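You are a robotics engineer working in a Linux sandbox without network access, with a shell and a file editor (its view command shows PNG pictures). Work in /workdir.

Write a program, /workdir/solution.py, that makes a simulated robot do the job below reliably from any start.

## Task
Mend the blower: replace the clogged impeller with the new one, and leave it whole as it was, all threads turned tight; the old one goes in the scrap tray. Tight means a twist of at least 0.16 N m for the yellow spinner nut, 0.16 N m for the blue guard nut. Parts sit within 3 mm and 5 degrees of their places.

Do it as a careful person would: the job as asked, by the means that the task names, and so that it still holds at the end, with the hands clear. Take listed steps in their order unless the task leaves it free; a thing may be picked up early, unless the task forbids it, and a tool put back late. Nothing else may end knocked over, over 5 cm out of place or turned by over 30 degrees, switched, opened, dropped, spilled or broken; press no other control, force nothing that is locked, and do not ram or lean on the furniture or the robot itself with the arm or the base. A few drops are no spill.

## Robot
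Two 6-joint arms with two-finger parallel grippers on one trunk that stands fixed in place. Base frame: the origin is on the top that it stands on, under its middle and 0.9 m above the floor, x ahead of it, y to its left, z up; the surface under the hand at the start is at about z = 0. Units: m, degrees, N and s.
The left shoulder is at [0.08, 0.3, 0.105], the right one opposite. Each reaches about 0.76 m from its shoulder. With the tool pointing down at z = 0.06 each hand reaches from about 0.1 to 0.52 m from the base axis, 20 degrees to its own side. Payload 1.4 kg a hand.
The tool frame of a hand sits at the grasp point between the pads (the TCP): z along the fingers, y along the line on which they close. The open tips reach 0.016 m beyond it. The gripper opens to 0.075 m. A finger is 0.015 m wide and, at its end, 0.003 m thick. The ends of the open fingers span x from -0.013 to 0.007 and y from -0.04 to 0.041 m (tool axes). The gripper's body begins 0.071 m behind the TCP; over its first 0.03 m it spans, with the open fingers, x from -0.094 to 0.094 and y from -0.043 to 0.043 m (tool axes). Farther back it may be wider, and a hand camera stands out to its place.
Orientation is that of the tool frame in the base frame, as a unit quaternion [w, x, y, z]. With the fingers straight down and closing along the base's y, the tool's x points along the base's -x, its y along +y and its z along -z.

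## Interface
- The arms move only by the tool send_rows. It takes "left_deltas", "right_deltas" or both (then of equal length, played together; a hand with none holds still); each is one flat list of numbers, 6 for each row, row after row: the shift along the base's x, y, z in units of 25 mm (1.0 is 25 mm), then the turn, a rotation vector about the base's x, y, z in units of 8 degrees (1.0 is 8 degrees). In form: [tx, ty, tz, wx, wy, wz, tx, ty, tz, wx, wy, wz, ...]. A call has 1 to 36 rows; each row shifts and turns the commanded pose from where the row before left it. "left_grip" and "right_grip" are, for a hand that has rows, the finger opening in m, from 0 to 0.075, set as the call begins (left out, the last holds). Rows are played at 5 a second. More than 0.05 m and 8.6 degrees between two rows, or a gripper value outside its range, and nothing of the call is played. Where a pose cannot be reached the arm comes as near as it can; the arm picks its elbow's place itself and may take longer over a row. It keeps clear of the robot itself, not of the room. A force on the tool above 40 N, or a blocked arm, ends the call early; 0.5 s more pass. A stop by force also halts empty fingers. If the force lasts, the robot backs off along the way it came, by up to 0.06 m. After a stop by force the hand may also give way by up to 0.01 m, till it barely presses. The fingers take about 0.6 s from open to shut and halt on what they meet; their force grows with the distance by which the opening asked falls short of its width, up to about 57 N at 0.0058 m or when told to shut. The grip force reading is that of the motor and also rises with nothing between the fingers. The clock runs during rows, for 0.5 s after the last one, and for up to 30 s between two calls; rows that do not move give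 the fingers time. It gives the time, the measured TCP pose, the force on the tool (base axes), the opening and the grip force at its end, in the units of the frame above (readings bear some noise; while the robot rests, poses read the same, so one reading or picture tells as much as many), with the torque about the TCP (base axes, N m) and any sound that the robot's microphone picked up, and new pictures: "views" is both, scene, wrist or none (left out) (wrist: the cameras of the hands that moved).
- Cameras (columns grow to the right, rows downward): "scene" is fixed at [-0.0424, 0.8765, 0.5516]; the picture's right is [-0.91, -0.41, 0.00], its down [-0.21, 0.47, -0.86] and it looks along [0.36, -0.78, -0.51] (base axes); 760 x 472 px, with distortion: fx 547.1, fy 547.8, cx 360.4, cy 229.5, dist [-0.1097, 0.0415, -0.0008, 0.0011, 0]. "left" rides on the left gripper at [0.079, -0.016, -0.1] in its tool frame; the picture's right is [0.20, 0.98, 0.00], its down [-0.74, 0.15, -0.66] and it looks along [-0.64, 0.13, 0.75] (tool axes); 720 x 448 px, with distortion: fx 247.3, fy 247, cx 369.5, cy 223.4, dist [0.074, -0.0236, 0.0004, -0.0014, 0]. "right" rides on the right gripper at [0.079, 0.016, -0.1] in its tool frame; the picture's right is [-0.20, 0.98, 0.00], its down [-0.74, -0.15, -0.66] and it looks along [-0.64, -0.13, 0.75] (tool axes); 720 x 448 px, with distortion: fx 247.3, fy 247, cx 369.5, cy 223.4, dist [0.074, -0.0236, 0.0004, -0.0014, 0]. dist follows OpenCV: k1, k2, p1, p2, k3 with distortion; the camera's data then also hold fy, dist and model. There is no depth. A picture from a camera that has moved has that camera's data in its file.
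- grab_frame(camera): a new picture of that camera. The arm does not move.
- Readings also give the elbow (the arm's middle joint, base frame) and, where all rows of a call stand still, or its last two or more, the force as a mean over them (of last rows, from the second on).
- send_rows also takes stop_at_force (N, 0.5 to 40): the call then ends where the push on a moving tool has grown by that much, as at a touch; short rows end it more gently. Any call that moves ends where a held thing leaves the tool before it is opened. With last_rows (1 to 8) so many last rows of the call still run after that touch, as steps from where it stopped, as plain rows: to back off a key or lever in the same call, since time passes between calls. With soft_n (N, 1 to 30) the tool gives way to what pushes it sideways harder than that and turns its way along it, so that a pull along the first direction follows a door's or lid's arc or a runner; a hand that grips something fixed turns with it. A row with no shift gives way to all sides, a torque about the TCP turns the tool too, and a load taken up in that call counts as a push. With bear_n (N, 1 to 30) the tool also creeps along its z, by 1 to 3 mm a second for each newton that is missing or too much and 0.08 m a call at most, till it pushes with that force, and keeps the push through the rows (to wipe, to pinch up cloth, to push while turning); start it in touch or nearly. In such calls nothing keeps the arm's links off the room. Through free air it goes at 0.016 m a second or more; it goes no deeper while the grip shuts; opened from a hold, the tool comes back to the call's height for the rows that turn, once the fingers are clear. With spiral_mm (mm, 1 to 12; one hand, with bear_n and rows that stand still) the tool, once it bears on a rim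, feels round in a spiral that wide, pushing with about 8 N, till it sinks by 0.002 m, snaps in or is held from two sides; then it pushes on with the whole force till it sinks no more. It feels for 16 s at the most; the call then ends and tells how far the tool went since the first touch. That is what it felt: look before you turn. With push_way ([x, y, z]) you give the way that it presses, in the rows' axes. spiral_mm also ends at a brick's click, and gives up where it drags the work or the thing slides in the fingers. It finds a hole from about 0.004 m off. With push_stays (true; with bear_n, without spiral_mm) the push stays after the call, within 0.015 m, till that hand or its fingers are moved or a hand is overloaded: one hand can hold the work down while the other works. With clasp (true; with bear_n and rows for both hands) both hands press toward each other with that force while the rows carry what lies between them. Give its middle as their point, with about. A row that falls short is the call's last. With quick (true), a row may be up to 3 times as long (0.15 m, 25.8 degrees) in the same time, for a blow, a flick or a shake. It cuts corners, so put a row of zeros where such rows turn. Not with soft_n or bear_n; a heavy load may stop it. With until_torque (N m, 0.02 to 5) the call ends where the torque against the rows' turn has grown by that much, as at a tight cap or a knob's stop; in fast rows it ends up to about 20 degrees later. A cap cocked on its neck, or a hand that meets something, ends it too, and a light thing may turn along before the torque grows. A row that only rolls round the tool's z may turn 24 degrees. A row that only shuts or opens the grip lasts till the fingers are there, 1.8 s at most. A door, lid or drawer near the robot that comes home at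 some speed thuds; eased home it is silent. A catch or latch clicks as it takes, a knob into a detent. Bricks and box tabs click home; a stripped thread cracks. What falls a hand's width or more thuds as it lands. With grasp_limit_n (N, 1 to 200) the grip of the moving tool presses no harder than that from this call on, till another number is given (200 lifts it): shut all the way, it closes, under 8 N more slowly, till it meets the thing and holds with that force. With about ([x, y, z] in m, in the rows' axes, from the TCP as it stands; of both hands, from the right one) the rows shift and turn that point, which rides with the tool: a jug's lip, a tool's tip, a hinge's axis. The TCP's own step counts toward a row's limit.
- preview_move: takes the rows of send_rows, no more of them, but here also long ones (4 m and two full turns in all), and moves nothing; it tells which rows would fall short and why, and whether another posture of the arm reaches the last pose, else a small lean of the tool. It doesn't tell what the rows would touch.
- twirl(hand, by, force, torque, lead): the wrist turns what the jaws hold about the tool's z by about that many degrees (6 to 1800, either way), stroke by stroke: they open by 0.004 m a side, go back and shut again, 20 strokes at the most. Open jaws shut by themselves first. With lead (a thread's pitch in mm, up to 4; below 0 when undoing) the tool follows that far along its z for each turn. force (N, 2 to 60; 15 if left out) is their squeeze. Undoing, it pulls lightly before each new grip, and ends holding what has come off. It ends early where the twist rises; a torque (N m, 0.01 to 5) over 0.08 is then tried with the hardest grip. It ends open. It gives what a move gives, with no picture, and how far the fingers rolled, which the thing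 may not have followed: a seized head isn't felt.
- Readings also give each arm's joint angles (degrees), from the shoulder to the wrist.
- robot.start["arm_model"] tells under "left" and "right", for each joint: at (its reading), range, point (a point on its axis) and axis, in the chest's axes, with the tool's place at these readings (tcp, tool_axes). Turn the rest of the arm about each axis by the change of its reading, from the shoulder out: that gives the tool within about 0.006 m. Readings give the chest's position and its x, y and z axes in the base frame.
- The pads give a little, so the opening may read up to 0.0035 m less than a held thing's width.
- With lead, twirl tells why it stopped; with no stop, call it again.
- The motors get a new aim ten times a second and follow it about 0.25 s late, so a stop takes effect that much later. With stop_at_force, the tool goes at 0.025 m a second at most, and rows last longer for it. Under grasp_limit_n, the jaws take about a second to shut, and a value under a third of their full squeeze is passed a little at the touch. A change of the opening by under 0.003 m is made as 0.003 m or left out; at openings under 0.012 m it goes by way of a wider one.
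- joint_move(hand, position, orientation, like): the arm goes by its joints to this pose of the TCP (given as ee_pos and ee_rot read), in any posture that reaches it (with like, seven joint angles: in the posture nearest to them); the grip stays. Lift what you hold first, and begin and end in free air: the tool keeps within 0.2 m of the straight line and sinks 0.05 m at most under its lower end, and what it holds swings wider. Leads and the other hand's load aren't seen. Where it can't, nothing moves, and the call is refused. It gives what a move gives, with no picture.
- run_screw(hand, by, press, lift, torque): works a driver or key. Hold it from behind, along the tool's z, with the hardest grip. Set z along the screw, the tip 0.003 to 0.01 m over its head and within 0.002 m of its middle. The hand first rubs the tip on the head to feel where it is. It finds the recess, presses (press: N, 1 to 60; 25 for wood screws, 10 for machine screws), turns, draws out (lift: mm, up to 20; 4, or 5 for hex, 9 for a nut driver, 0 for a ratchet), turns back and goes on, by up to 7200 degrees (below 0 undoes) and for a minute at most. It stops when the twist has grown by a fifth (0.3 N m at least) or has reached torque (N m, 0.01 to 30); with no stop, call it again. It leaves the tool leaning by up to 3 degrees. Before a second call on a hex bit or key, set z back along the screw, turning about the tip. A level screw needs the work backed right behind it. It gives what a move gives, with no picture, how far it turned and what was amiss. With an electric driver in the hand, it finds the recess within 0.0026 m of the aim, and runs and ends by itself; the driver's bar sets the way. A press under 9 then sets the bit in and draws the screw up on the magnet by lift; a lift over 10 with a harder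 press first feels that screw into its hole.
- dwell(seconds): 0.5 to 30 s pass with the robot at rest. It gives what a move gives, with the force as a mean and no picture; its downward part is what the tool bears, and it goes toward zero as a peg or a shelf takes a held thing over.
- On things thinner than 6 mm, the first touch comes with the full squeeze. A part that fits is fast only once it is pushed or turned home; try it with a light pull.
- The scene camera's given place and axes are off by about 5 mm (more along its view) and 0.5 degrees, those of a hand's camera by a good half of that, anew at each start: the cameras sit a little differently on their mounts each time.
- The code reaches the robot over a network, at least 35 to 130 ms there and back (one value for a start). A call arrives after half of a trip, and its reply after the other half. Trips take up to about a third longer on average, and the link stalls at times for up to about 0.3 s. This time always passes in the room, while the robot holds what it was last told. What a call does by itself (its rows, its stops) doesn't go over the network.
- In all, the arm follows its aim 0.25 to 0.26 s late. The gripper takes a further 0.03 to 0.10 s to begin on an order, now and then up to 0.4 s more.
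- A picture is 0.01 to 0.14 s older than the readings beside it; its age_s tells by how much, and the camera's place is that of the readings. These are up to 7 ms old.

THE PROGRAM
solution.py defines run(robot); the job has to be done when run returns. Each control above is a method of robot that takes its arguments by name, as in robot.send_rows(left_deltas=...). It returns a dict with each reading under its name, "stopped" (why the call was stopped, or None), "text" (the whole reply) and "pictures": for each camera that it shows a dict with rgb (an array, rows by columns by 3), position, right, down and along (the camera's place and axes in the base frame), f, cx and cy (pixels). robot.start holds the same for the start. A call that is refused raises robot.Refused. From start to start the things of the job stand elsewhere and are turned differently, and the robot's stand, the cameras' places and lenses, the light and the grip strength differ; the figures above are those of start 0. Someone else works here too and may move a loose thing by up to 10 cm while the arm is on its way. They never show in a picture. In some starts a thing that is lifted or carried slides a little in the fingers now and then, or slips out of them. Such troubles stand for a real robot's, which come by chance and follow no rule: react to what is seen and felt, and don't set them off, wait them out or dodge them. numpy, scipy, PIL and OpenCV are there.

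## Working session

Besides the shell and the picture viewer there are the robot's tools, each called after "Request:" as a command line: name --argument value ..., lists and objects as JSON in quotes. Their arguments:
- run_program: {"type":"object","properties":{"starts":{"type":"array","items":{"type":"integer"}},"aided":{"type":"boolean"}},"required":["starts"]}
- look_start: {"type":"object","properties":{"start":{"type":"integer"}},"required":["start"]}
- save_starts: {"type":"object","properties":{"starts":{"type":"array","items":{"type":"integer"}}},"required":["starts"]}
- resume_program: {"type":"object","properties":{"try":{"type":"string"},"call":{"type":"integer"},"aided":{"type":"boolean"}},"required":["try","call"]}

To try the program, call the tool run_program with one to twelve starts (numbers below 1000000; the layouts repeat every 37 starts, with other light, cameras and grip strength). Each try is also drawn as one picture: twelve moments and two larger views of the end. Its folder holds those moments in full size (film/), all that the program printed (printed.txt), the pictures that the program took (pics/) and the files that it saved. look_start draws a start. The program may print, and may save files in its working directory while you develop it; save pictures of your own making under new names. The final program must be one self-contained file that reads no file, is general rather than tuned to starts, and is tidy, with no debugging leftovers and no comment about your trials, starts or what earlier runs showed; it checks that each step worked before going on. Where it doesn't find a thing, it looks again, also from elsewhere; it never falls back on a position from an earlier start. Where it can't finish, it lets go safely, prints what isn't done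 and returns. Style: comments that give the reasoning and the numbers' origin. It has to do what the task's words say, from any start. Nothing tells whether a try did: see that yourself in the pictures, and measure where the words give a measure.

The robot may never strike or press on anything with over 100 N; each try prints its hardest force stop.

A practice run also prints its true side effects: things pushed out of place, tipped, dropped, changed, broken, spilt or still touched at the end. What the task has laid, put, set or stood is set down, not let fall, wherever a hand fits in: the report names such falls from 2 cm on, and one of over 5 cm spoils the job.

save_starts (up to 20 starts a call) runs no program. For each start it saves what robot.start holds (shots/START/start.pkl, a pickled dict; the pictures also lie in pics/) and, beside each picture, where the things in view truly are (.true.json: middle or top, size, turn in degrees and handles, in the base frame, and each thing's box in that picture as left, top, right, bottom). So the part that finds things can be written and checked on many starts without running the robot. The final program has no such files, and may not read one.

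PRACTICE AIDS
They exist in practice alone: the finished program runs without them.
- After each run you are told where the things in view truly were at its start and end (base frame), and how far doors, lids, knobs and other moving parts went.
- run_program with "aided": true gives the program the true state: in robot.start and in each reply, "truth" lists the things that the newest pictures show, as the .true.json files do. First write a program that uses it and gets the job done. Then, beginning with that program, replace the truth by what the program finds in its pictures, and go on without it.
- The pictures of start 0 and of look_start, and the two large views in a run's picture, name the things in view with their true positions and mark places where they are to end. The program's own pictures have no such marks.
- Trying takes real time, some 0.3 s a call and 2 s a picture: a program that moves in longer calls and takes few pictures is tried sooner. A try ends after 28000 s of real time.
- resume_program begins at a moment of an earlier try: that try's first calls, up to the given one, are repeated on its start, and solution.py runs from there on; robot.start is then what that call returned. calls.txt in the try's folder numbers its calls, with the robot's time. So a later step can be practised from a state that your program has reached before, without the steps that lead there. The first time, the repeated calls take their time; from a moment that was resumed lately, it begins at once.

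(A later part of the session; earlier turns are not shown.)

```bash
cd /workdir/dev; cat p3_arm.py
```

```text
# ---------------------------------------------------------------- the arms

GRIP = frame((0, 0, .008))      # the middle of the pads' ends, in the tool frame; all poses here are of this point
JOINTS = [0, 1, 3, 4, 5, 6]     # the third of the seven listed joints is a dummy
TRAVEL = .20                    # with the grip at this height, what it holds clears the blower by 0.03 m


class Setback(Exception):
    """A step went wrong in a way that a fresh start at it may mend."""


class Chain:
    """The arm as its motors believe it to be."""

    def __init__(self, model, chest):
        self.home, self.limits = np.array(model['at'])[JOINTS], np.array(model['range'])[JOINTS]
        self.points = np.array(model['point'])[JOINTS] + chest
        self.axes = np.array(model['axis'])[JOINTS]
        self.axes /= np.linalg.norm(self.axes, axis=1)[:, None]
        self.tool = frame(np.add(model['tcp'], chest), Rotation.from_matrix(np.array(model['tool_axes']).T).as_matrix())

    def fk(self, q, with_jacobian=False):
        R, t, P, A = np.eye(3), np.zeros(3), [], []
        for point, axis, angle in zip(self.points, self.axes, q - self.home):
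            P.append(R @ point + t)
            A.append(R @ axis)
            R = R @ rot(axis * angle)
            t = P[-1] - R @ point
        T = frame(t, R) @ self.tool
        return (T, np.vstack([np.cross(A, T[:3, 3] - P).T, np.transpose(A)])) if with_jacobian else T

    def bearing(self, p):
        return np.degrees(np.arctan2(p[1] - self.points[0, 1], p[0] - self.points[0, 0]))

    def ik(self, T, q=None):
        if q is None:       # elbow up, hand down
            az = self.bearing(T[:3, 3])
            q = np.array([az * self.axes[0, 2], 15, 90, 75, 90, wrap(heading(T) - az) * self.axes[5, 2]])
        for _ in range(25):
            now, J = self.fk(q, True)
            e = gap(T, now)
            e[3:] = np.radians(e[3:])
            if np.abs(e).max() < 2e-5:
                return q
            dq = np.degrees(np.linalg.solve(J.T @ J + 1e-6 * np.eye(6), J.T @ e))
            q = q + dq * min(1, 20 / np.abs(dq).max())
        return None


class Arm:
    """One arm, moved in true coordinates.

    The readings come from the motors, whose zeros are off by degrees. `errors` holds the six joint
    offsets, a shift of the whole arm and the camera's slip on its mount; Survey learns them.
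    """
    PRIOR = np.array([.8, .8, 1.8, 3.5, 1.5, 1.7] + [.0035] * 3 + [.0025] * 3 + [.3] * 3)

    def __init__(self, robot, side):
        self.robot, self.side = robot, side
        self.chain = Chain(robot.start['arm_model'][side], np.array(robot.start['chest position']))
        self.foot = self.chain.points[0, :2]
        self.errors = np.zeros(15)
        self.bias = np.zeros(6)         # what the command needs beyond the aim to overcome sag and friction
        self.load = self.span = None    # the part in the fingers, and their opening round it
        self.gripped = self.held = None     # its frame in that of the grip: as it was taken, and as last seen
        self.mount = None
        self.note(robot.start)
        self.mount = inv(self.tcp) @ Picture(robot.start['pictures'][side]).T
        self.note(robot.start)
        self.sent, self.aim = self.tcp, self.q

    def note(self, reply):
        r = {k[len(self.side) + 1:]: v for k, v in reply.items() if k.startswith(self.side + '_')}
        self.reply, self.picture = reply, None
        self.tcp = frame(r['ee_pos'], Rotation.from_quat(np.roll(r['ee_rot'], -1)).as_matrix())
        self.width, self.squeeze = r['gripper_width'], r['gripper_force']
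        self.force, self.moment = np.array(r.get('mean force', r['wrist_force'])), np.array(r['moment'])
        if self.mount is not None and self.side in reply.get('pictures', {}):
            self.picture = Picture(reply['pictures'][self.side])
            self.tcp = self.picture.T @ inv(self.mount)     # the camera's axes come with more digits
        coarse = np.array(r['joint angles'])[JOINTS]
        fine = self.chain.ik(self.tcp, coarse)
        self.q = coarse if fine is None else fine

    def shift(self, errors):
        # The offsets leave the hand's place nearly right in the starting posture and grow from there.
        return errors[6:9] + self.chain.tool[:3, 3] - self.chain.fk(self.chain.home + errors[:6])[:3, 3]

    def true_tool(self, q, errors):
        return frame(self.shift(errors)) @ self.chain.fk(q + errors[:6])

    def lens(self, errors=None):
        """The camera in the tool frame."""
        return nudge(self.mount, (self.errors if errors is None else errors)[9:])

    def camera(self, errors=None):
        errors = self.errors if errors is None else errors
        return self.true_tool(self.q, errors) @ self.lens(errors)

    def pose(self, q=None):
        return self.true_tool(self.q if q is None else q, self.errors) @ GRIP

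    def angles(self, T, near=None):
        """Motor angles that would put the grip truly at T, and how far each is from its limits."""
        offsets = self.errors[:6]
        q = self.chain.ik(frame(-self.shift(self.errors)) @ T @ inv(GRIP), None if near is None else near + offsets)
        if q is None:
            return None, None
        both = np.array([q - offsets, q])       # the limits bind the reading, the hard stops the true joint
        return q - offsets, np.minimum(both - self.chain.limits[:, 0], self.chain.limits[:, 1] - both).min(0)

    def solve(self, T, margin=3., near=None):
        """Motor angles for T, or None. A nearly straight elbow is weak and inexact."""
        q, room = self.angles(T, near)
        return q if q is not None and room.min() > margin and q[2] > 35 else None

    def eased(self, T, margin=4.):
        """T tipped outward, or rolled back, by as little as brings it within reach: the wrist bends by 88 degrees at most."""
        for _ in range(50):
            if self.solve(T, margin) is not None:
                return T
            q, room = self.angles(T)
            if q is not None and room[5] <= margin:
                T = min((T @ level(0, 0, a) for a in (-2.5, 2.5)), key=lambda T: abs(self.angles(T, q)[0][5]))
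            else:
                az = np.radians(self.chain.bearing(T[:3, 3]) if q is None else q[0] * self.chain.axes[0, 2])
                T = nudge(T, [0, 0, 0, 2.5 * np.sin(az), -2.5 * np.cos(az), 0])
        raise Setback('a place is out of reach')

    def facing(self, p, turn=0., lean=0.):
        """A downward pose at p, turned by `turn` from the arm's own plane."""
        return self.eased(downward(p, self.chain.bearing(p) + turn, lean))

    def over(self, place):
        """The point at travel height that is nearest to `place` and easy to reach."""
        out = place[:2, 3] - self.foot
        return np.r_[self.foot + out * np.clip(norm(out), .2, .42) / norm(out), TRAVEL]

    def send(self, angles, grip=None, wait=0, still=0, look=False, **options):
        """Plays one row for each set of motor angles, with `wait` rows at rest before and `still` after."""
        rows = [np.zeros(6)] * wait
        for q in angles:
            T = self.chain.fk(np.clip(q + self.bias, *(self.chain.limits + [.7, -.7]).T))
            rows.append(gap(T, self.sent) / ([.025] * 3 + [8.] * 3))
            self.sent, self.aim = T, q
        rows += [np.zeros(6)] * still
        for start in range(0, len(rows), 36):
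            args = {self.side + '_deltas': np.ravel(rows[start:start + 36]).tolist(), **options}
            if grip is not None:
                args[self.side + '_grip'] = float(grip)
            if look and start + 36 >= len(rows):
                args['views'] = 'wrist'
            self.note(self.robot.send_rows(**args))
            cut = bool(self.reply['stopped']) or 'out of reach' in self.reply['text']
            if cut or 'bear_n' in options:       # the robot goes on from where the hand now is
                self.sent, self.aim = self.tcp, self.q - self.bias
            if self.load and self.width < self.span - .008:
                lost, self.load = self.load, None
                lost.lose()
                raise Setback(f'the {lost.name} left the fingers')
            if cut:
                return False
        return True

    def steps(self, way, step, turn):
        """Angles along way(0..1), eased at both ends, in rows of at most `step` m and `turn` degrees."""
        n = 1
        while True:
            t = np.arange(1, n + 1) / n
            qs = [way(s) for s in t - .5 * np.sin(2 * np.pi * t) / (2 * np.pi)]
            if any(q is None for q in qs):
                raise Setback('a pose on the way is out of reach')
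            Ts = [self.sent] + [self.chain.fk(q + self.bias) for q in qs]
            d = np.array([gap(b, a) for a, b in zip(Ts, Ts[1:])])
            size = np.c_[np.linalg.norm(d[:, :3], axis=1) / step, np.linalg.norm(d[:, 3:], axis=1) / turn]
            if size.max() <= 1:
                return qs
            if n > 150:
                raise Setback('the way has a jump')
            n = max(n + 1, int(n * min(size.max(), 4)))

    def catch_up(self):
        """Takes what was last commanded as the aim, so that a way can begin there without a jump."""
        q = self.chain.ik(self.sent, self.aim + self.bias)
        self.aim = self.aim if q is None else q - self.bias

    def line(self, T, step=.03, turn=7.5, **options):
        self.catch_up()
        T0 = self.pose(self.aim)
        d = gap(T, T0)
        return self.send(self.steps(lambda s: self.solve(nudge(T0, d * s), -3., self.aim), step, turn), **options)

    def swing(self, T, step=.045, turn=8., **options):
        """Goes to T evenly in every joint."""
        self.bias = np.zeros(6)
        self.catch_up()
        q0, q1 = self.aim, self.solve(T, 0.)
        if q1 is None:
            raise Setback('a pose is out of reach')
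        return self.send(self.steps(lambda s: q0 + (q1 - q0) * s, step, turn), **options)

    def raised(self, T):
        return self.eased(lifted(T, max(0., TRAVEL - T[2, 3])))

    def travel(self, T, grip=None, **options):
        """Goes to T over the top of things."""
        here = self.pose()
        legs = [(self.line, T)]
        if norm(T[:2, 3] - here[:2, 3]) > .02 or abs(wrap(heading(T) - heading(here))) > 20:
            legs = [(self.line, self.raised(here))] * bool(here[2, 3] < TRAVEL - .015)
            legs += [(self.swing, self.raised(T)), (self.line, T)] if T[2, 3] < TRAVEL - .03 else [(self.swing, T)]
        for move, goal in legs:
            if not move(goal, step=.04, **(dict(options, grip=grip) if goal is T else {})):
                raise Setback('the way was blocked')

    def miss(self):
        d = gap(self.pose(self.aim), self.pose())
        return norm(d[:3]), norm(d[3:])

    def settle(self, within=.001, tries=3, **options):
        """In free air: adds what the soft joints fall short by to the command until the hand is there.

        The hand comes to rest with a scatter of about 0.7 mm, so a small miss is made up only in part.
        """
        for _ in range(tries):
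            metres, degrees = self.miss()
            if metres < within and degrees < 700 * within:
                break
            self.bias = np.clip(self.bias + (.9 if metres > .002 else .6) * (self.aim - self.q), -2.5, 2.5)
            self.send([self.aim], **options)

    def look(self, past_load=True):
        """The picture from where the hand is, with the hand and, if so wished, what it holds blanked out."""
        if self.picture is None:
            self.send([], still=1, look=True)
        self.picture.clear[:] = 1
        hide_hand(self.picture, self.side, self.width, self.lens())
        for body in solids(self.load.model) if self.load and past_load else []:
            self.picture.hide(apply(GRIP @ self.held, body), self.lens())
        return self.picture


class Survey:
    """Kalman filter over both arms' errors and the places (x, y, yaw, z) of the blower and of one loose part."""
    BLOWER, LOOSE = np.arange(30, 34), np.arange(34, 38)
    PLAY = spread(.0005, .15)       # play in the joints, which differs from picture to picture
    STEPS = np.array([.01] * 6 + [1e-5] * 6 + [.01] * 3 + [1e-5, 1e-5, .01, 1e-5])

    def __init__(self, arms):
        self.x = np.zeros(38)
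        self.P = np.diag(np.r_[Arm.PRIOR, Arm.PRIOR, np.zeros(8)] ** 2)
        self.own = {arm.side: np.arange(15) + 15 * i for i, arm in enumerate(arms)}
        self.arms = arms

    def expect(self, slot, place, metres, degrees, height=0.):
        self.x[slot] = *place[:2, 3], heading(place), place[2, 3]
        self.P[slot, :] = self.P[:, slot] = 0
        self.loosen(slot, metres, degrees, height)

    def loosen(self, slot, metres, degrees, height=0.):
        self.P[slot, slot] += np.square([metres, metres, degrees, height])

    def where(self, slot):
        return level(*self.x[slot])

    def predict(self, arm, slot):
        """The view as a function of the state, the part of the state that it needs, and its value and spread."""
        i = np.r_[self.own[arm.side], slot]

        def view(x):
            return inv(level(*x[15:])) @ arm.camera(x[:15])

        T, J = jacobian(view, self.x[i], self.STEPS)
        return view, i, T, J @ self.P[np.ix_(i, i)] @ J.T + self.PLAY

    def absorb(self, view, i, T, H, noise):
        """Takes in that a picture showed view(x[i]) to be T, with the information H."""
        x0, P = self.x[i], self.P[np.ix_(i, i)]
        x = x0
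        for _ in range(3):
            Tx, J = jacobian(view, x, self.STEPS[:len(i)])
            W = np.linalg.inv(J @ P @ J.T + noise)
            step = self.P[:, i] @ J.T @ W @ (gap(T, Tx) + J @ (x - x0))
            x = x0 + step[i]
        C = self.P[:, i] @ J.T
        P = self.P - C @ (W - W @ np.linalg.solve(W + H, W)) @ C.T
        self.P = (P + P.T) / 2      # round-off in its symmetry would grow with every update
        self.x = self.x + step
        for arm in self.arms:
            arm.errors = self.x[self.own[arm.side]]

    def observe(self, arm, model, slot, search=0, start=None):
        """Fits the model in the arm's picture; returns the camera's pose in the model's frame, or None."""
        pic, joints = arm.look(), self.own[arm.side][:6]
        self.P[joints, joints] += .03 ** 2      # sag makes the offsets drift with the posture
        view, i, T0, S = self.predict(arm, slot)
        T, H, share, met = fit_view(pic, model, T0, S, search, start)
        d = gap(T, T0)
        if share < .5 or met < min(30, len(model) / 8) or d @ np.linalg.solve(S, d) > 60:
            return None
        self.absorb(view, i, T, H, self.PLAY)
        return T

    def observe_fingers(self, arm):
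        """The camera sits up to 5 mm off its given place; the fingers in its picture tell where."""
        pic, i, noise = arm.look(), self.own[arm.side], spread(.0005, .1)
        pic.clear[:] = 1
        T0, J = jacobian(arm.lens, self.x[i], self.STEPS[:15])
        T, H, share, _ = fit_view(pic, finger_model(arm.side, arm.width), T0, J @ self.P[np.ix_(i, i)] @ J.T + noise, 20)
        if share > .72:
            self.absorb(arm.lens, i, T, H, noise)
        return share > .72
```

```bash
cd /workdir/dev; cat p2_parts.py; cat dbg.py
```

```text
# ---------------------------------------------------------------- the parts (measured in pictures of them)
# Each part's frame stands in the middle of its underside; the blower's has x along the two studs.

STUD = .098                         # from the shaft to each guard stud
RIM, STUD_TOP = .116, .128          # heights of the housing's rim and of the studs' tips
FLOOR, SHAFT_TOP = .049, .092       # heights of the impeller's seat and of the shaft's tip
HUB = .036                          # height of an impeller's hub
PITCH = .001                        # of all three threads, which are right-handed


def guard_model():
    parts = [ring(.087, .004, 120, wall=.004), ring(.060, .004, 96, -1, wall=.004, bright=1),
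             ring(.036, .004, 32, -1, wall=.003, bright=1), ring(.039, .004, 32, wall=.003, bright=1),
             ring(.012, .024, 24, wall=.02)]
    for a, b in ((.017, .033), (.042, .057)):
        spoke = np.vstack([edge((a, -.0018, .004), (b, -.0018, .004), 4, wall=.003, bright=1),
                           edge((b, .0018, .004), (a, .0018, .004), 4, wall=.003, bright=1)])
        parts += [placed(spoke, level(0, 0, 45 * k)) for k in range(8)]
    ear = [(.088, -.012, .004), (.110, -.012, .004), (.110, .012, .004), (.088, .012, .004)]
    ear = np.vstack([edge(p, q, 6, wall=.004) for p, q in zip(ear, ear[1:])])
    return np.vstack(parts + [ear, placed(ear, level(0, 0, 180))])


def housing_model():
    """A scroll of 20 straight pieces, the outlet's top plate and the two posts with their studs."""
    a, r = np.radians(np.linspace(100, 360, 21)), np.linspace(.0668, .086, 21)
    parts = []
    for inset, way in ((0, 1), (.0031, -1)):
        corners = np.c_[(r - inset) * np.cos(a), (r - inset) * np.sin(a), np.full(21, RIM)][::way]
        parts += [edge(p, q, 4, wall=.06, bright=way < 0) for p, q in zip(corners, corners[1:])]
    outlet = [(.086, 0, RIM), (.086, .0996, RIM), (-.0122, .0996, RIM), (-.0122, .068, RIM)]
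    parts += [edge(p, q, n, wall=.06) for p, q, n in zip(outlet, outlet[1:], (20, 20, 6))]
    post = np.vstack([ring(.008, RIM - .0003, 14, wall=.06), ring(.0022, STUD_TOP, 6, wall=.012)])
    return np.vstack(parts + [placed(post, level(x, 0)) for x in (-STUD, STUD)])


GUARD, HOUSING = guard_model(), housing_model()
OUTLET = HOUSING[(HOUSING[:, 1] > .03) & (np.hypot(HOUSING[:, 0], HOUSING[:, 1]) > .094)]   # shows beside the guard
# A nut is a grooved wheel, 12 mm thick, on a brass collar of 4 mm; its edges as seen from above and from below.
FLIP = frame((0, 0, .016), rot((0, 180, 0)))
BORE = ring(.0033, .016, 12, -1, bright=1)
COLLAR = np.vstack([ring(.0074, .016, 24, wall=.004), ring(.0074, .012, 24, wall=-.004), ring(.0029, .016, 12, -1, bright=1)])
NUT = np.vstack([ring(.0126, .016, 32, wall=.012), ring(.0126, .004, 32, wall=-.012), BORE,
                 placed(np.vstack([ring(.0126, .012, 32, wall=.012), ring(.0126, 0, 32, wall=-.012), COLLAR]), FLIP)])
IMPELLER = np.vstack([ring(.0518, .0518, 72, wall=.002), ring(.0428, .0518, 60, -1, wall=.002, bright=1),
                      ring(.0118, HUB, 24, wall=HUB, bright=1), ring(.004, HUB, 12, -1, bright=1)])
TRAY = np.vstack([placed(edge((.08, -.08, .03), (.08, .08, .03), 40), level(0, 0, 90 * k)) for k in range(4)])

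# Corners of the right hand's open fingers in the tool frame: tip, knee and shoulder of the outer edge
# that faces the camera, then front tip, back tip and root of the pad.
FINGERS = np.array([[[8.4, -37.5, 14.2], [9.2, -41.8, -14.5], [10.1, -54.1, -46.8],
                     [6.9, -37.5, 17.8], [-7.4, -37.5, 17.4], [-47.3, -37.5, -35.4]],
                    [[9.8, 38.8, 14.0], [10.6, 43.9, -16.7], [11.4, 59.6, -56.0],
                     [7.1, 37.5, 13.8], [-8.1, 37.5, 10.9], [-41.5, 37.5, -53.3]]]) / 1000
WIDE = .075


def fingers(side, width):
    closed = (WIDE - width) / 2 * np.array([[[0, 1, 0]], [[0, -1, 0]]])
    return (FINGERS + closed) * [1, 1 if side == 'right' else -1, 1]


def finger_model(side, width):
    parts = []
    for tip, knee, shoulder, front, back, root in fingers(side, width):
        out = np.array([0, np.sign(tip[1]), 0])
        parts += [edge(tip, knee, 10, out=out), edge(knee, shoulder, 16, out=out)[1:-2],
                  edge(front, back, 3, out=-out), edge(back, root, 24, out=-out)[:-3]]
    return np.vstack(parts)


def band(inner, outer, z):
    """A flat ring, cut into convex pieces."""
    return [np.vstack([circle(inner, z, 32)[k:k + 2], circle(outer, z, 32)[k:k + 2]]) for k in range(32)]


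def drum(r, height):
    return np.vstack([circle(r, z, 12) for z in (0, height)])


def solids(M):
    """Convex bodies that cover a part; the guard's are such that the blower shows through its grille."""
    if M is not GUARD:
        return [np.vstack([M[:, :3], M[:, :3] * [1, 1, 0]])]
    flat = band(.06, .087, 0) + band(.036, .039, 0)
    for count, a, b, half in (8, 0, .06, .0018), (2, .08, .11, .012):       # spokes and ears
        bar = [(x, y, 0) for x in (a, b) for y in (-half, half)]
        flat += [apply(level(0, 0, 360 * k / count), bar) for k in range(count)]
    return [np.vstack([P, P + (0, 0, .004)]) for P in flat] + [drum(.013, .024)]


def top_points(M):
    """Points of a thing that lie close enough together for no finger to pass between them."""
    return np.vstack([M[:, :3], circle(.0473, .0518, 100)]) if M is IMPELLER else M[:, :3]


def hide_hand(pic, side, width, lens):
    for tip, knee, shoulder, front, back, root in fingers(side, width):
        inner = [[v[0], front[1], v[2]] for v in (knee, shoulder)]
        pic.hide([tip, front, back, knee, inner[0], (back + root) / 2], lens)
        pic.hide([knee, shoulder, shoulder - [0, 0, .03], *inner, (back + root) / 2, root], lens)
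    pic.clear[int(pic.project(np.array([.011, 0, -.06]), lens)[1]):] = 0       # the gripper's body


# ---------------------------------------------------------------- finding things in a picture

CELL = .003
GRID = np.stack(np.meshgrid(np.arange(-.18, .78, CELL), np.arange(-.9, .9, CELL)), -1)     # all within reach


def cell(p):
    return tuple(np.clip(np.round((p[:2] - GRID[0, 0]) / CELL), 0, np.array(GRID.shape[1::-1]) - 1).astype(int).tolist())


def from_above(pic, T, image, z):
    """`image` laid out on GRID at the height z, and which cells are in sight and not too aslant."""
    u = pic.project(np.dstack([GRID, np.full(GRID.shape[:2], z)]), T).astype(np.float32)
    steep = np.linalg.norm(GRID - T[:2, 3], axis=2) < 2 * (T[2, 3] - z)
    return cv2.remap(image, u[..., 0], u[..., 1], cv2.INTER_LINEAR), pic.shows(u) & steep


def best_cells(scores, yaws, count):
    """(x, y, yaw, score) of the highest peaks that lie apart."""
    best, found = np.max(scores, 0), []
    for _ in range(count):
        i, j = np.unravel_index(best.argmax(), best.shape)
        found.append((*GRID[i, j], yaws[np.argmax([s[i, j] for s in scores])], best[i, j]))
        cv2.circle(best, (int(j), int(i)), 7, -1e6, -1)
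    return found


def shape_matches(pic, T, M, z, yaws):
    """Places at which the picture's edges run the way the model's do, on the model's main level."""
    height = np.median(M[:, 2])
    M = M[np.abs(M[:, 2] - height) < .006]
    view, seen = from_above(pic, T, np.sqrt(cv2.GaussianBlur(pic.smooth, (0, 0), 1) + 10), z + height)
    gx, gy = cv2.Sobel(view, -1, 1, 0), cv2.Sobel(view, -1, 0, 1)
    a, b, power = [cv2.GaussianBlur(v.sum(2), (0, 0), .8) for v in (gx * gx - gy * gy, 2 * gx * gy, gx * gx + gy * gy)]
    weight = (seen / (power + 3)).astype(np.float32)        # 3: about what the counter's speckles give
    half, scores = int(np.abs(M[:, :2]).max() * 1.5 / CELL), []
    for yaw in yaws:
        m = placed(M, level(0, 0, yaw))
        kernels = np.zeros((2, 2 * half + 1, 2 * half + 1), np.float32)
        j, i = (np.round(m[:, :2] / CELL).astype(int) + half).T
        np.add.at(kernels, (0, i, j), m[:, 3] ** 2 - m[:, 4] ** 2)
        np.add.at(kernels, (1, i, j), 2 * m[:, 3] * m[:, 4])
        scores.append((cv2.filter2D(a * weight, -1, kernels[0]) + cv2.filter2D(b * weight, -1, kernels[1])) / len(m))
    return [c[:3] for c in best_cells(scores, yaws, 3) if c[3] > .1]


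def tint(pic, colour):
    """How much of the colour each pixel has, from 0 to 1, after taking out the light's cast."""
    grey = np.median(pic.smooth[::4, ::4] / (pic.smooth[::4, ::4].mean(2, keepdims=True) + 1), (0, 1))
    r, g, b = np.moveaxis(pic.smooth / np.clip(grey, .85, 1.15).astype(np.float32), 2, 0)
    if colour == 'yellow':      # the nut gives 0.55, or 0.4 in the dark inside the brown impeller, which gives 0.25
        return np.clip(((np.minimum(g, 2 * r - g) - b) / (r + b + 6) - .26) / .12, 0, 1)
    excess = {'blue': b - r, 'brown': r - b, 'red': r - g - np.abs(g - b)}[colour]
    return np.clip((excess / (np.maximum(r, b) + 20) - .12) / .2, 0, 1)


def tray_match(pic, T):
    """(x, y, yaw, score) of the square that is most nearly filled with red while a band round it is not.

    What is out of sight counts neither way, so a tray that is partly hidden is still placed rightly.
    """
    view, seen = from_above(pic, T, tint(pic, 'red'), .025)
    x, y = np.meshgrid(*[np.arange(-46, 47) * CELL] * 2)
    yaws, scores = np.arange(0, 90, 10), []
    for yaw in np.radians(yaws):
        size = np.maximum(np.abs(x * np.cos(yaw) + y * np.sin(yaw)), np.abs(y * np.cos(yaw) - x * np.sin(yaw)))
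        inside, band = np.float32(size < .08), np.float32((size >= .08) & (size < .1))
        scores.append((cv2.filter2D((2 * view - 1) * seen, -1, inside) - cv2.filter2D(view * seen, -1, band)) / inside.sum())
    return best_cells(scores, yaws, 1)[0]


def nut_matches(pic, T, colour, z):
    """The middles of patches of the colour that would have the size of a nut at the height z."""
    mask = cv2.morphologyEx(np.uint8(tint(pic, colour) > .5), cv2.MORPH_OPEN, np.ones((3, 3)))
    found = []
    for contour in cv2.findContours(mask, cv2.RETR_EXTERNAL, cv2.CHAIN_APPROX_SIMPLE)[0]:
        patch = cv2.moments(cv2.convexHull(contour))
        if patch['m00'] > 60:
            p = pic.on_plane([patch['m10'] / patch['m00'], patch['m01'] / patch['m00']], T, z)[0]
            wheel = np.vstack([p + circle(.0126, dz, 16) for dz in (-.006, .006)])
            size = patch['m00'] / (cv2.contourArea(cv2.convexHull(np.float32(pic.project(wheel, T)))) + 1)
            if .45 < size < 1.9:        # on its side it may look smaller or larger
                found.append((abs(size - 1), *p[:2]))
    return [(x, y, 0.) for _, x, y in sorted(found)[:4]]


def nut_likeness(pic, T, colour):
    """A function that tells, from 0 to 1, how well a nut in a given pose explains the picture, and how much of it shows.

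    A nut is too small and plain for its edges to tell how it lies. Instead it is drawn: its outline should
    cover the patch of colour; wall, face, collar and bore should each be of one shade; and the collar,
    which alone tells head from foot, should look more like brass than what is round the nut.
    """
    patch, shades, in_view = tint(pic, colour), np.log(pic.smooth + 15), pic.clear > 0
    brass = tint(pic, 'brown') * (1 - patch)
    rims = np.array([circle(r, z, 20) for r, z in ((.0126, .004), (.0126, .016), (.0074, 0), (.0074, .004), (.003, 0), (.003, .016))])

    def likeness(place):
        u = pic.project(apply(place, rims), T)
        (x0, y0), (x1, y1) = np.clip([u.min((0, 1)) - 5, u.max((0, 1)) + 6], 0, patch.shape[::-1]).astype(int)
        clear = in_view[y0:y1, x0:x1]
        if clear.sum() < 100:
            return 0., 0.
        drawn, up = np.zeros((y1 - y0, x1 - x0), np.uint8), apply(inv(place), T[:3, 3])[2]
        layers = [(u[2:4], 3, True), (u[:2], 1, True), (u[1], 2, up > .016), (u[5], 4, up > .016),
                  (u[0], 2, up < .004), (u[2:4], 3, up < .004), (u[4], 4, up < 0)]
        for corners, label, shows in layers:
            if shows:
                cv2.fillConvexPoly(drawn, cv2.convexHull(np.int32((corners.reshape(-1, 2) - (x0, y0)) * 16)), label, shift=4)
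        label, (tinted, metal, shade) = drawn[clear], [image[y0:y1, x0:x1][clear] for image in (patch, brass, shades)]
        shown = (label > 0).sum() / ((drawn > 0).sum() + 1)
        if shown < .4:
            return 0., 0.
        wheel, plastic = (label == 1) | (label == 2), label < 3
        cover = tinted[wheel].sum() / (np.maximum(tinted, wheel)[plastic].sum() + 1)
        left = sum(shade[label == k].var(0).sum() * (label == k).sum() for k in np.unique(label[label > 0]))
        even = 1 - .7 * left / ((shade[label > 0].var(0).sum() + .03) * (label > 0).sum())     # 0.03: the picture's grain
        around = metal[label == 0].sum() / ((label == 0).sum() + 1)
        collar = (4 * metal[label == 3] - 1 - 3 * around).sum() / (label > 0).sum()
        return cover * (even + .5 * collar), shown

    return likeness


def nut_lies(upright, T):
    """The ways in which a nut may lie where the camera T would see an upright one. At 38 degrees it rests on both rims."""
    floor, sight = upright[2, 3], apply(upright, (0, 0, .01)) - T[:3, 3]
    ways = [(0, .01, 360), (90, .013, 20), (180, .006, 360), (38, .0125, 45)] + [(145, .012, 45)] * bool(floor)
    for lean, height, step in ways:     # height: of the wheel's middle
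        middle = T[:3, 3] + sight * (floor + height - T[2, 3]) / sight[2]
        for yaw in range(0, 360, step):
            yield frame(middle, rot((0, 0, yaw)) @ rot((0, lean, 0))) @ frame((0, 0, -.01))


def climb(score, place, normal=(0, 0, 1), sizes=(1, 1, .5, .5, .25)):
    """The best pose near `place`, found by ever smaller turns about the upright and shifts across `normal`; and its score."""
    best, steps = score(place), np.diag([0, 0, 0, 0, 0, 8.])[3:]
    steps[:2, :3] = .0015 * np.linalg.svd([normal])[2][1:]
    for size in sizes:
        for d in np.vstack([steps, -steps]) * size:
            value = score(nudge(place, d))
            if value > best:
                best, place = value, nudge(place, d)
    return place, best


def bare_counter(pic, T):
    """Cells seen to be bare, and cells seen at all. The counter is evenly speckled; things are smooth or edged."""
    light = np.log(pic.rgb.astype(np.float32).mean(2) + 15)
    grain = np.abs(cv2.GaussianBlur(light, (0, 0), .9) - cv2.GaussianBlur(light, (0, 0), 2.2))
    grain = cv2.medianBlur(np.clip(grain * 4000, 0, 255).astype(np.uint8), 11)
    view, seen = from_above(pic, T, np.float32((grain > 30) & (grain < 200)), 0.)
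    return seen & (cv2.GaussianBlur(view, (0, 0), 1.5) > .7), seen


# ======== dev harness
import pickle, traceback, time, zlib, base64
LOG = []
NOTES = open('notes.txt', 'w')
np.set_printoptions(linewidth=250, suppress=True, precision=4)
BASE = [0]
def say(*a):
    print('#%d t=%.0f' % (len(LOG) - 1 + BASE[0], LOG[-1]['clock']), *a, file=NOTES, flush=True)
def pack(r):
    r = dict(r); r['pictures'] = {k: {**v, 'rgb': cv2.imencode('.png', v['rgb'])[1]} for k, v in r.get('pictures', {}).items()}
    return r
class Rec:
    def __init__(s, robot):
        s.robot = robot; s.start = robot.start; s.Refused = robot.Refused; LOG.append(pack(robot.start))
    def __getattr__(s, name):
        def f(**k):
            r = getattr(s.robot, name)(**k); e = pack(r); e['call'] = (name, k); LOG.append(e); return r
        return f
def extra(r):
    std = ('clock', 'left_', 'right_', 'chest', 'left joints', 'right joints', 'truth', 'stops so far')
    return ' | '.join(l for l in r.get('text', '').split('\n') if l and not l.startswith(std))
MM = [1000, 1000, 1000, 1, 1, 1]
def v1(v): return '[' + ' '.join('%.1f' % x for x in v) + ']'
def truth(r, name): return [t for t in r.get('truth', []) if name in t['name'] and 'centre' in t]
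def caller():
    import sys
    f, n = sys._getframe(2), []
    while f and len(n) < 3:
        c = f.f_code.co_name
        if c not in ('send', 'note', 'f', 'w', 'run', 'attempt', 'look', 'line', 'swing', '<lambda>'): n.append(c)
        f = f.f_back
    return '<'.join(n[:2])
_note = Arm.note
def note(s, reply):
    _note(s, reply)
    LOG[-1]['dbg'] = dict(side=s.side, q=s.q, sent=getattr(s, 'sent', None), aim=getattr(s, 'aim', None), bias=s.bias, errors=s.errors, mount=s.mount, pose=s.pose(), tcp=s.tcp, held=s.held if s.load else None, load=s.load and s.load.name)
    if hasattr(s, 'aim'):
        a = s; say(caller(), a.side[0], v1(a.pose()[:3, 3] * 1000), 'y%.0f l%.0f' % (heading(a.pose()), np.degrees(np.arccos(min(1, -a.pose()[2, 2])))), 'miss', v1(gap(a.pose(), a.pose(a.aim)) * MM), 'F', v1(a.force), 'Mz %.2f' % a.moment[2], 'w%.1f' % (a.width * 1000), 'P' if a.picture else '', extra(a.reply))
Arm.note = note
def wrapm(cls, name, after):
    g = getattr(cls, name)
    def w(s, *a, **k):
        r = g(s, *a, **k); after(s, r, *a, **k); return r
    setattr(cls, name, w)
LAST = [0, 0, np.zeros(6)]
_fit = fit_view
def fit_view(pic, M, prior, *a, **k):
    r = _fit(pic, M, prior, *a, **k); LAST[:] = r[2], r[3], gap(r[0], prior); return r
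def last(s): return 'share %.2f n %d ' % tuple(LAST[:2]) + v1(LAST[2] * MM)
def o1(s, T, arm, model, slot, *a, **k):
    LOG[-1].setdefault('fits', []).append((model, T, s.x.copy(), slot))
    say('     obs', 'ok' if T is not None else 'FAIL', last(s), v1(s.x[slot] * [1000, 1000, 1, 1000]))
wrapm(Survey, 'observe', o1)
wrapm(Survey, 'observe_fingers', lambda s, r, arm: say('     fingers', r, last(s), 'err', v1(arm.errors * ([1] * 6 + [1000] * 6 + [1] * 3))))
def tr(j, thing, P):
    name = {'blower': 'yellow' if j.yellow.fitted else 'spare', 'blue nut': 'blue', 'yellow nut': 'yellow', 'guard': 'inlet'}.get(thing.name, thing.name)
    t = truth(j.arm.reply, name)
    if not t or P is None: return ''
    t = min(t, key=lambda t: norm(np.array(t['centre'][:2]) - P[:2, 3]))
    c = apply(P, (0, 0, t['size'][2] / 2)) if name != 'spare' else apply(P, (0, .0105, .064))
    return 'est-truth ' + v1((c - t['centre']) * 1000) + ' yaw %.0f/%.0f tilt %s' % (heading(P), t['yaw'], t['tilt'])
wrapm(Job, 'spot', lambda j, r, thing, *a: say('     spot', thing.name, None if r[0] is None else v1(np.r_[r[0][:2, 3] * 1000, heading(r[0])]), '%.2f' % r[1], tr(j, thing, r[0])))
wrapm(Job, 'spot_astray', lambda j, r, thing: say('     astray', thing.name, lie(r[0]), '%.2f' % r[1], tr(j, thing, r[0])))
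def lie(r): return None if r is None else v1(np.r_[r[:3, 3] * 1000, tilt(r), pointing(r)])
wrapm(Job, 'follow', lambda j, r, p: say('     astray follow', r, lie(p.place), tr(j, p, p.place)))
wrapm(Job, 'watch', lambda j, r, thing, **k: say('     watch', thing.name, r, tr(j, j.blower if thing.fitted else thing, (j.blower if thing.fitted else thing).place)))
def o2(j, r):
    a = j.arm; P = a.pose() @ a.held; LOG[-1]['held'] = a.held
    say('     held', last(j.survey), 'to seat', v1(gap(P, j.survey.where(Survey.BLOWER) @ a.load.seat) * MM), 'tilt %.1f' % np.degrees(np.arccos(min(1, P[2, 2]))), tr(j, a.load, P))
wrapm(Job, 'see_held', o2)
wrapm(Job, 'is_free', lambda j, r, nut: say('     is_free', r, 'rise %.2f' % (nut.rise * 1000)))
def freeze(job):
    keep = [(a.robot, a.reply, a.picture) for a in job.arms]
    for a in job.arms: a.robot = a.reply = a.picture = None
    fl, job.failures = job.failures, None
    class P(pickle.Pickler):
        def persistent_id(s, o):
            if isinstance(o, type) and o.__name__ in globals() and o is globals()[o.__name__] and o.__module__ == Job.__module__: return o.__name__
            if isinstance(o, np.ndarray): return next((n for n in ('NUT', 'GUARD', 'IMPELLER', 'TRAY') if globals()[n] is o), None)
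    import io; f = io.BytesIO(); P(f).dump(job)
    for a, k in zip(job.arms, keep): a.robot, a.reply, a.picture = k
    job.failures = fl
    return zlib.compress(f.getvalue())
def thaw(data, robot):
    class U(pickle.Unpickler):
        def persistent_load(s, n): return globals()[n]
    import io; job = U(io.BytesIO(zlib.decompress(data))).load()
    for a in job.arms: a.robot = robot; a.reply = robot.start
    job.failures = Setback, robot.Refused
    return job
STATE = []
JOB = []
def mark(job, i, name=None):
    JOB[:] = job, i
    open(name or 'state_%02d.bin' % i, 'wb').write(pickle.dumps((i, len(LOG) - 1 + BASE[0], freeze(job))))
def hook(job, i): pass
_print = print
def print(*a, **k):
    if 'file' not in k and a and a[0] == 'Setback:':
        say('!!!!! SETBACK', a[1], '|', '<'.join(f.name for f in traceback.extract_tb(a[1].__traceback__)[::-1][:5])); a = (*a, '#%d' % (len(LOG) - 1 + BASE[0]))
        mark(*JOB, 'state_c%03d.bin' % (len(LOG) - 1 + BASE[0]))
    _print(*a, **k)
def run(robot):
    i = -1
    try:
        robot = Rec(robot); first = 0
        if STATE:
            cands = [(a, b, thaw(c, robot)) for a, b, c in (pickle.loads(base64.b64decode(s)) for s in STATE)]
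            first, BASE[0], job = min(cands, key=lambda c: sum(norm(a.tcp[:3, 3] - robot.start[a.side + '_ee_pos']) for a in c[2].arms))
        else: job = Job(robot)
        for i, (what, f) in list(enumerate(job.steps()))[first:]:
            mark(job, i); say('=====', i, what)
            if hook(job, i): break
            if not job.attempt(f):
                print('NOT DONE', what); job.give_up(); break
        say('===== end'); print('ended at step', i, LOG[-1]['clock'])
    except Exception: say(traceback.format_exc()); print('step', i, traceback.format_exc()[-150:])
    finally: pickle.dump(LOG, open('log.pkl', 'wb'))
```

```bash
cd /workdir/dev; cat p1_core.py; cat h_slip.py; cat n.sh f.sh; cat sh.py | head -30
```

```text
import numpy as np
import cv2
from scipy.spatial.distance import cdist
from scipy.spatial.transform import Rotation


# ---------------------------------------------------------------- frames (4 x 4; metres, degrees)

def rot(v):
    return cv2.Rodrigues(np.radians(np.array(v, float)))[0]


def rotvec(R):
    return np.degrees(Rotation.from_matrix(R).as_rotvec())


def frame(p=(0, 0, 0), R=np.eye(3)):
    T = np.eye(4)
    T[:3, :3], T[:3, 3] = R, p
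    return T


def inv(T):
    return frame(-T[:3, :3].T @ T[:3, 3], T[:3, :3].T)


def apply(T, P):
    return np.asarray(P) @ T[:3, :3].T + T[:3, 3]


def nudge(T, d):
    """T shifted by d[:3] and turned about its own origin by d[3:]."""
    return frame(T[:3, 3] + d[:3], rot(d[3:]) @ T[:3, :3])


def gap(T, T0):
    """The nudge that takes T0 to T."""
    return np.r_[T[:3, 3] - T0[:3, 3], rotvec(T[:3, :3] @ T0[:3, :3].T)]


def level(x, y, yaw=0., z=0.):
    return frame((x, y, z), rot((0, 0, yaw)))


def lifted(T, dz):
    return frame((0, 0, dz)) @ T


def heading(T):
    return np.degrees(np.arctan2(-T[0, 1], T[1, 1]))


def turned(T, yaw):
    """T turned about its own z until it has the heading `yaw`."""
    return T @ level(0, 0, yaw - heading(T))


def tilt(T):
    return np.degrees(np.arccos(np.clip(T[2, 2], -1, 1)))


def wrap(a, period=360.):
    return (a + period / 2) % period - period / 2


def downward(p, yaw, lean=0.):
    """Fingers down at p. A lean about the closing line keeps the pads upright and adds reach."""
    return frame(p, rot((0, 0, yaw)) @ rot((0, -lean, 0)) @ np.diag([-1., 1, -1]))


def norm(v):
    return float(np.linalg.norm(v))


def aside(p, q, eye):
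    """How far p lies from the line of sight to q."""
    sight = q - eye[:3, 3]
    return norm(np.cross(p - q, sight)) / norm(sight)


# ---------------------------------------------------------------- pictures

class Picture:
    def __init__(self, data):
        self.rgb = data['rgb']
        axes = Rotation.from_matrix(np.array([data['right'], data['down'], data['along']]).T)
        self.T = frame(data['position'], axes.as_matrix())
        self.f = np.array([data['f'], data.get('fy', data['f'])])
        self.c = np.array([data['cx'], data['cy']])
        self.dist = np.array(data.get('dist', np.zeros(5)), float)
        self.smooth = cv2.GaussianBlur(self.rgb.astype(np.float32), (0, 0), .8)
        self.clear = np.ones(self.rgb.shape[:2], np.uint8)      # 0 where the own hand hides the view

    def project(self, P, T):
        """Pixels of points P for a camera at T; far outside the picture where they can't be seen."""
        X = (np.asarray(P) - T[:3, 3]) @ T[:3, :3]
        z = np.maximum(X[..., 2], 1e-3)
        x, y = X[..., 0] / z, X[..., 1] / z
        r2 = np.minimum(x * x + y * y, 3.6 if self.dist[0] > 0 else 1.3)   # the lens model folds back beyond
        k1, k2, p1, p2, k3 = self.dist
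        k = 1 + r2 * (k1 + r2 * (k2 + r2 * k3))
        return np.stack([x * k + 2 * p1 * x * y + p2 * (r2 + 2 * x * x),
                         y * k + p1 * (r2 + 2 * y * y) + 2 * p2 * x * y], -1) * self.f + self.c

    def rays(self, uv, T):
        K = np.array([[self.f[0], 0, self.c[0]], [0, self.f[1], self.c[1]], [0, 0, 1]])
        n = cv2.undistortPointsIter(np.array(uv, float).reshape(-1, 1, 2), K, self.dist, None, None, (3, 40, 1e-9))
        d = np.c_[n.reshape(-1, 2), np.ones(len(n))] @ T[:3, :3].T
        return d / np.linalg.norm(d, axis=1)[:, None]

    def on_plane(self, uv, T, z):
        d = self.rays(uv, T)
        return T[:3, 3] + d * ((z - T[2, 3]) / np.minimum(d[:, 2], -1e-3))[:, None]

    def hide(self, P, T, margin=3):
        """Marks as hidden what lies behind the convex body with the corners P."""
        hull = cv2.convexHull(np.clip(self.project(P, T), -3000, 3000).astype(np.int32))
        cv2.fillConvexPoly(self.clear, hull, 0)
        cv2.polylines(self.clear, [hull], True, 0, 2 * margin + 1)

    def shows(self, uv):
        h, w = self.clear.shape
        inside = (uv > 3).all(-1) & (uv < [w - 4, h - 4]).all(-1)
        i = np.clip(uv, 0, [w - 1, h - 1]).astype(int)
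        return inside & (self.clear[i[..., 1], i[..., 0]] > 0)


# ---------------------------------------------------------------- edge models and their fit
# A model is a table of points on edges: place (3), outward normal (3), direction (3), the height of
# the wall under the edge, and whether the part is known to be the brighter side (1) or not (0).

def path(P, wall=0., bright=0, out=None):
    """The middles of the legs of a line of points; outward is to its right unless given."""
    P = np.array(P, float)
    along = np.diff(P, axis=0)
    along /= np.linalg.norm(along, axis=1)[:, None]
    out = np.cross(along, (0, 0, 1)) if out is None else np.broadcast_to(out, along.shape)
    return np.c_[(P[1:] + P[:-1]) / 2, out, along, np.full(len(along), wall), np.full(len(along), bright)]


def edge(a, b, n, **kind):
    return path(np.linspace(a, b, n + 1), **kind)


def circle(r, z, n):
    a = np.linspace(0, 2 * np.pi, n + 1)
    return np.c_[r * np.cos(a), r * np.sin(a), np.full(n + 1, z)]


def ring(r, z, n, out=1, **kind):
    return path(circle(r / np.cos(np.pi / n), z, n)[::out], **kind)


def placed(M, T):
    return np.c_[apply(T, M[:, :3]), M[:, 3:6] @ T[:3, :3].T, M[:, 6:9] @ T[:3, :3].T, M[:, 9:]]


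def outline(pic, M, T):
    """Pixels and outward picture normals of a model, and which points make a clean step in the picture."""
    P = M[:, :3]
    u = pic.project(P, T)
    t = pic.project(P + M[:, 6:9] * 1e-4, T) - u
    n = np.c_[t[:, 1], -t[:, 0]] / (np.linalg.norm(t, axis=1)[:, None] + 1e-12)
    n *= np.sign(((pic.project(P + M[:, 3:6] * 1e-4, T) - u) * n).sum(1))[:, None]
    up = np.cross(M[:, 3:6], M[:, 6:9])
    wall = ((pic.project(P - M[:, 9:10] * up, T) - u) * n).sum(1)       # where it shows, it has the top's colour
    from_above = (((T[:3, 3] - P) * up).sum(1) > 0) | (M[:, 9] == 0) & (M[:, 10] == 0)
    return u, n, pic.shows(u) & (wall < 1) & from_above


def find_edges(pic, M, T, reach):
    """For each model point the likeliest step within `reach` pixels along its normal."""
    u, n, ok = outline(pic, M, T)
    s = np.arange(-reach - 4, reach + 4.01, .5)
    side = np.linspace(-2.5, 2.5, 5)[:, None, None, None] * np.c_[-n[:, 1], n[:, 0]][:, None]
    X = (u[:, None] + s[:, None] * n[:, None] + side).astype(np.float32)
    S = np.array([cv2.remap(pic.smooth, x[..., 0], x[..., 1], cv2.INTER_LINEAR, borderMode=cv2.BORDER_REPLICATE) for x in X])
    profile = S.mean(0)
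    step, s = profile[:, 6:-8] - profile[:, 8:-6], s[7:-7]
    # A true edge runs smoothly along itself; the speckles of the counter do not.
    rough = S.mean(3).std(0)
    rough = sum(rough[:, k:k + len(s)] for k in range(5, 10)) / 5
    g = np.where(M[:, 10:] != 0, step.mean(2) * M[:, 10:], np.linalg.norm(step, axis=2) / 1.7)
    q = g / (1 + rough)
    peak = (g[:, 1:-1] >= g[:, :-2]) & (g[:, 1:-1] > g[:, 2:])
    score = np.where(peak, np.tanh(q[:, 1:-1] / 8) * np.exp(-.5 * (s[1:-1] / reach) ** 2), 0)
    i, j = np.arange(len(M)), score.argmax(1) + 1
    a, b, c = g[i, j - 1], g[i, j], g[i, j + 1]
    offset = s[j] + .25 * (a - c) / np.minimum(a - 2 * b + c, -1e-6)
    found = ok & (score.max(1) > 0) & (q[i, j] > 1)
    return u + offset[:, None] * n, n, ok, found, np.tanh(q[i, j] / 4)


def support(pic, M, T):
    _, _, _, found, weight = find_edges(pic, M, T, 2)
    return weight[found].sum()


def coarse_turn(pic, M, T, reach):
    """The camera T turned so that the model, slid as a whole by up to `reach` pixels, meets most edges."""
    u, n, ok = outline(pic, M, T)
    if ok.sum() < 10:
        return T
    light = cv2.GaussianBlur(np.sqrt(pic.smooth.mean(2) + 10) * 2, (0, 0), 1.3)
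    gx, gy = [cv2.copyMakeBorder(cv2.Sobel(light, -1, *d) * pic.clear, *[reach] * 4, 0) for d in ((1, 0), (0, 1))]
    votes, size = 0, 2 * reach + 1
    for (x, y), (a, b), bright in zip(np.round(u[ok]).astype(int), n[ok], M[ok, 10]):
        g = np.clip(-gx[y:y + size, x:x + size] * a - gy[y:y + size, x:x + size] * b, -6, 6)
        votes = votes + (g * bright if bright else .5 * np.abs(g))
    shift = np.array(np.unravel_index(votes.argmax(), votes.shape)[::-1]) - reach
    seen, expected = pic.rays([u[ok].mean(0) + shift, u[ok].mean(0)], T)
    return nudge(T, np.r_[0, 0, 0, np.degrees(np.cross(seen, expected))])


def fit_view(pic, M, prior, cov, search=0, start=None):
    """Camera pose in the model's frame, its information matrix, and the share and count of edges met."""
    T = start if start is not None else coarse_turn(pic, M, prior, search) if search else prior
    weight, h = np.linalg.inv(cov), np.diag([1e-5] * 3 + [1e-2] * 3)
    for reach in (12, 8, 5, 3, 2, 2) if search > 25 else (6, 4, 3, 2, 2):
        e, n, visible, ok, w = find_edges(pic, M, T, reach)
        if ok.sum() < 8:
            return prior, np.zeros((6, 6)), 0., 0
        for _ in range(3):
            r, *moved = [((pic.project(M[ok, :3], nudge(T, d)) - e[ok]) * n[ok]).sum(1) for d in [np.zeros(6), *h]]
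            J = (np.array(moved) - r).T / np.diag(h)
            W = 2 * w[ok] / (1 + (3 * r / reach) ** 2) ** 2       # a good edge counts as 0.7 px
            H = J.T @ (J * W[:, None])
            T = nudge(T, -np.linalg.solve(H + weight, J.T @ (W * r) + weight @ gap(T, prior)))
    met = int((np.abs(r) < .8).sum())
    return T, H, met / visible.sum(), met


def spread(metres, degrees):
    return np.diag(np.r_[np.broadcast_to(metres, 3), np.broadcast_to(degrees, 3)] ** 2)


def jacobian(f, x, steps):
    T = f(x)
    return T, np.array([gap(f(x + d), T) / d.sum() for d in np.diag(steps)]).T


def fit_pose(pic, M, place, eye, metres, degrees, search=0):
    """The pose of a model that is thought to be at `place` before a camera at `eye`, and the share and count met."""
    T0, J = jacobian(lambda x: inv(nudge(place, x)) @ eye, np.zeros(6), [1e-5] * 3 + [.01] * 3)
    cov = J @ spread(metres, degrees) @ J.T + spread(.0001, .03)
    T, _, share, met = fit_view(pic, M, T0, cov, search)
    likely = gap(T, T0) @ np.linalg.solve(cov, gap(T, T0)) < 25
    return eye @ inv(T), share * likely, met * likely


def best_turn(pic, M, T, symmetry):
    """The camera T taken round the model's axis to where most edges are met."""
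    return max((level(0, 0, a) @ T for a in np.arange(0, symmetry, 3)), key=lambda T: support(pic, M, T))

# practice hook: lets carried parts fall on the way so as to exercise the recovery
RNG = np.random.default_rng()
SLIP = dict(left=None, seen=set())
CHANCE = {2: .1, 3: .1, 4: .35, 5: .3, 6: .25, 7: .6, 8: .5, 9: .7, 10: .5, 11: .5}
_send = Arm.send
def send(arm, angles, grip=None, **k):
    names = [f.name for f in traceback.extract_stack()]
    if arm.load and not arm.load.fitted and ('travel' in names or 'lift' in names) and len(angles):
        key = JOB[1]
        if key not in SLIP['seen']:
            SLIP['seen'].add(key); SLIP['left'] = RNG.uniform(.03, .13) if RNG.random() < CHANCE[key] else None
        if SLIP['left'] is not None:
            P = np.array([arm.pose(q)[:3, 3] for q in [arm.aim] + list(angles)])
            way = np.cumsum(np.linalg.norm(np.diff(P, axis=0), axis=1))
            if way[-1] < SLIP['left']: SLIP['left'] -= way[-1]
            else:
                n = int(np.abs(way - SLIP['left']).argmin()); SLIP['left'] = None; part = arm.load
                _send(arm, angles[:n + 1]); arm.load = None; _send(arm, angles[n + 1:n + 2], grip=.034, still=2); _send(arm, [], grip=0., still=6, look=True)
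                say('DROP', part.name, 'from', v1(arm.pose()[:3, 3] * 1000), [(t['centre'], t.get('tilt')) for t in arm.reply.get('truth', []) if part.name.split()[0].replace('guard', 'inlet') in t['name'] and 'centre' in t])
                part.lose(); raise Setback('practice drop ' + part.name)
    return _send(arm, angles, grip, **k)
Arm.send = send

COUNT = {}
_back = Job.back_off
def back_off(j):
    COUNT[JOB[1]] = COUNT.get(JOB[1], 0) + 1
    if COUNT[JOB[1]] > 3: raise SystemError('enough')
    _back(j)
Job.back_off = back_off
#!/bin/bash
# n.sh run from to [width]  : compact notes between call numbers
awk -v a=$2 -v b=$3 '/^#/{n=substr($1,2)+0; if(n>=a&&n<=b) print}' /workdir/runs/$1/notes.txt | grep -v -E "${X:-watch blower|obs ok}" | sed -E 's/ t=[0-9]+//; s/ miss / m/; s/  +/ /g' | cut -c1-${4:-150}
#!/bin/bash
# f.sh run from to [keep-regex]
X='watch|obs ok|settle|stroke' ./n.sh $1 $2 $3 230 | grep -E "${4:-astray|held|pick<|put_down<|DROP|SETBACK|=====}" | grep -v let_go | sed -E 's/ m\[[^]]*\]//; s/to seat \[[^]]*\]//; s/share//; s/chi 0//; s/F \[.*Mz [-0-9.]*//; s/est-truth/e/' | cut -c1-${W:-135}
# sh.py run:i,j,k run:i ...  -> m.jpg
from off import *
ims=[]
for a in sys.argv[1:]:
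    run,idx=a.split(':'); L=load(run)
    for i in map(int,idx.split(',')):
        while not L[i]['pictures'] or L[i]['dbg']['side'] not in L[i]['pictures']: i+=1
        p=pic(L[i]); im=cv2.resize(p.rgb[...,::-1],None,fx=.66,fy=.66,interpolation=cv2.INTER_AREA)[:230]; cv2.putText(im,f'{run[-2:]} {i}',(5,20),0,.6,(0,0,255),2); ims.append(im)
sheet(ims,3)
```

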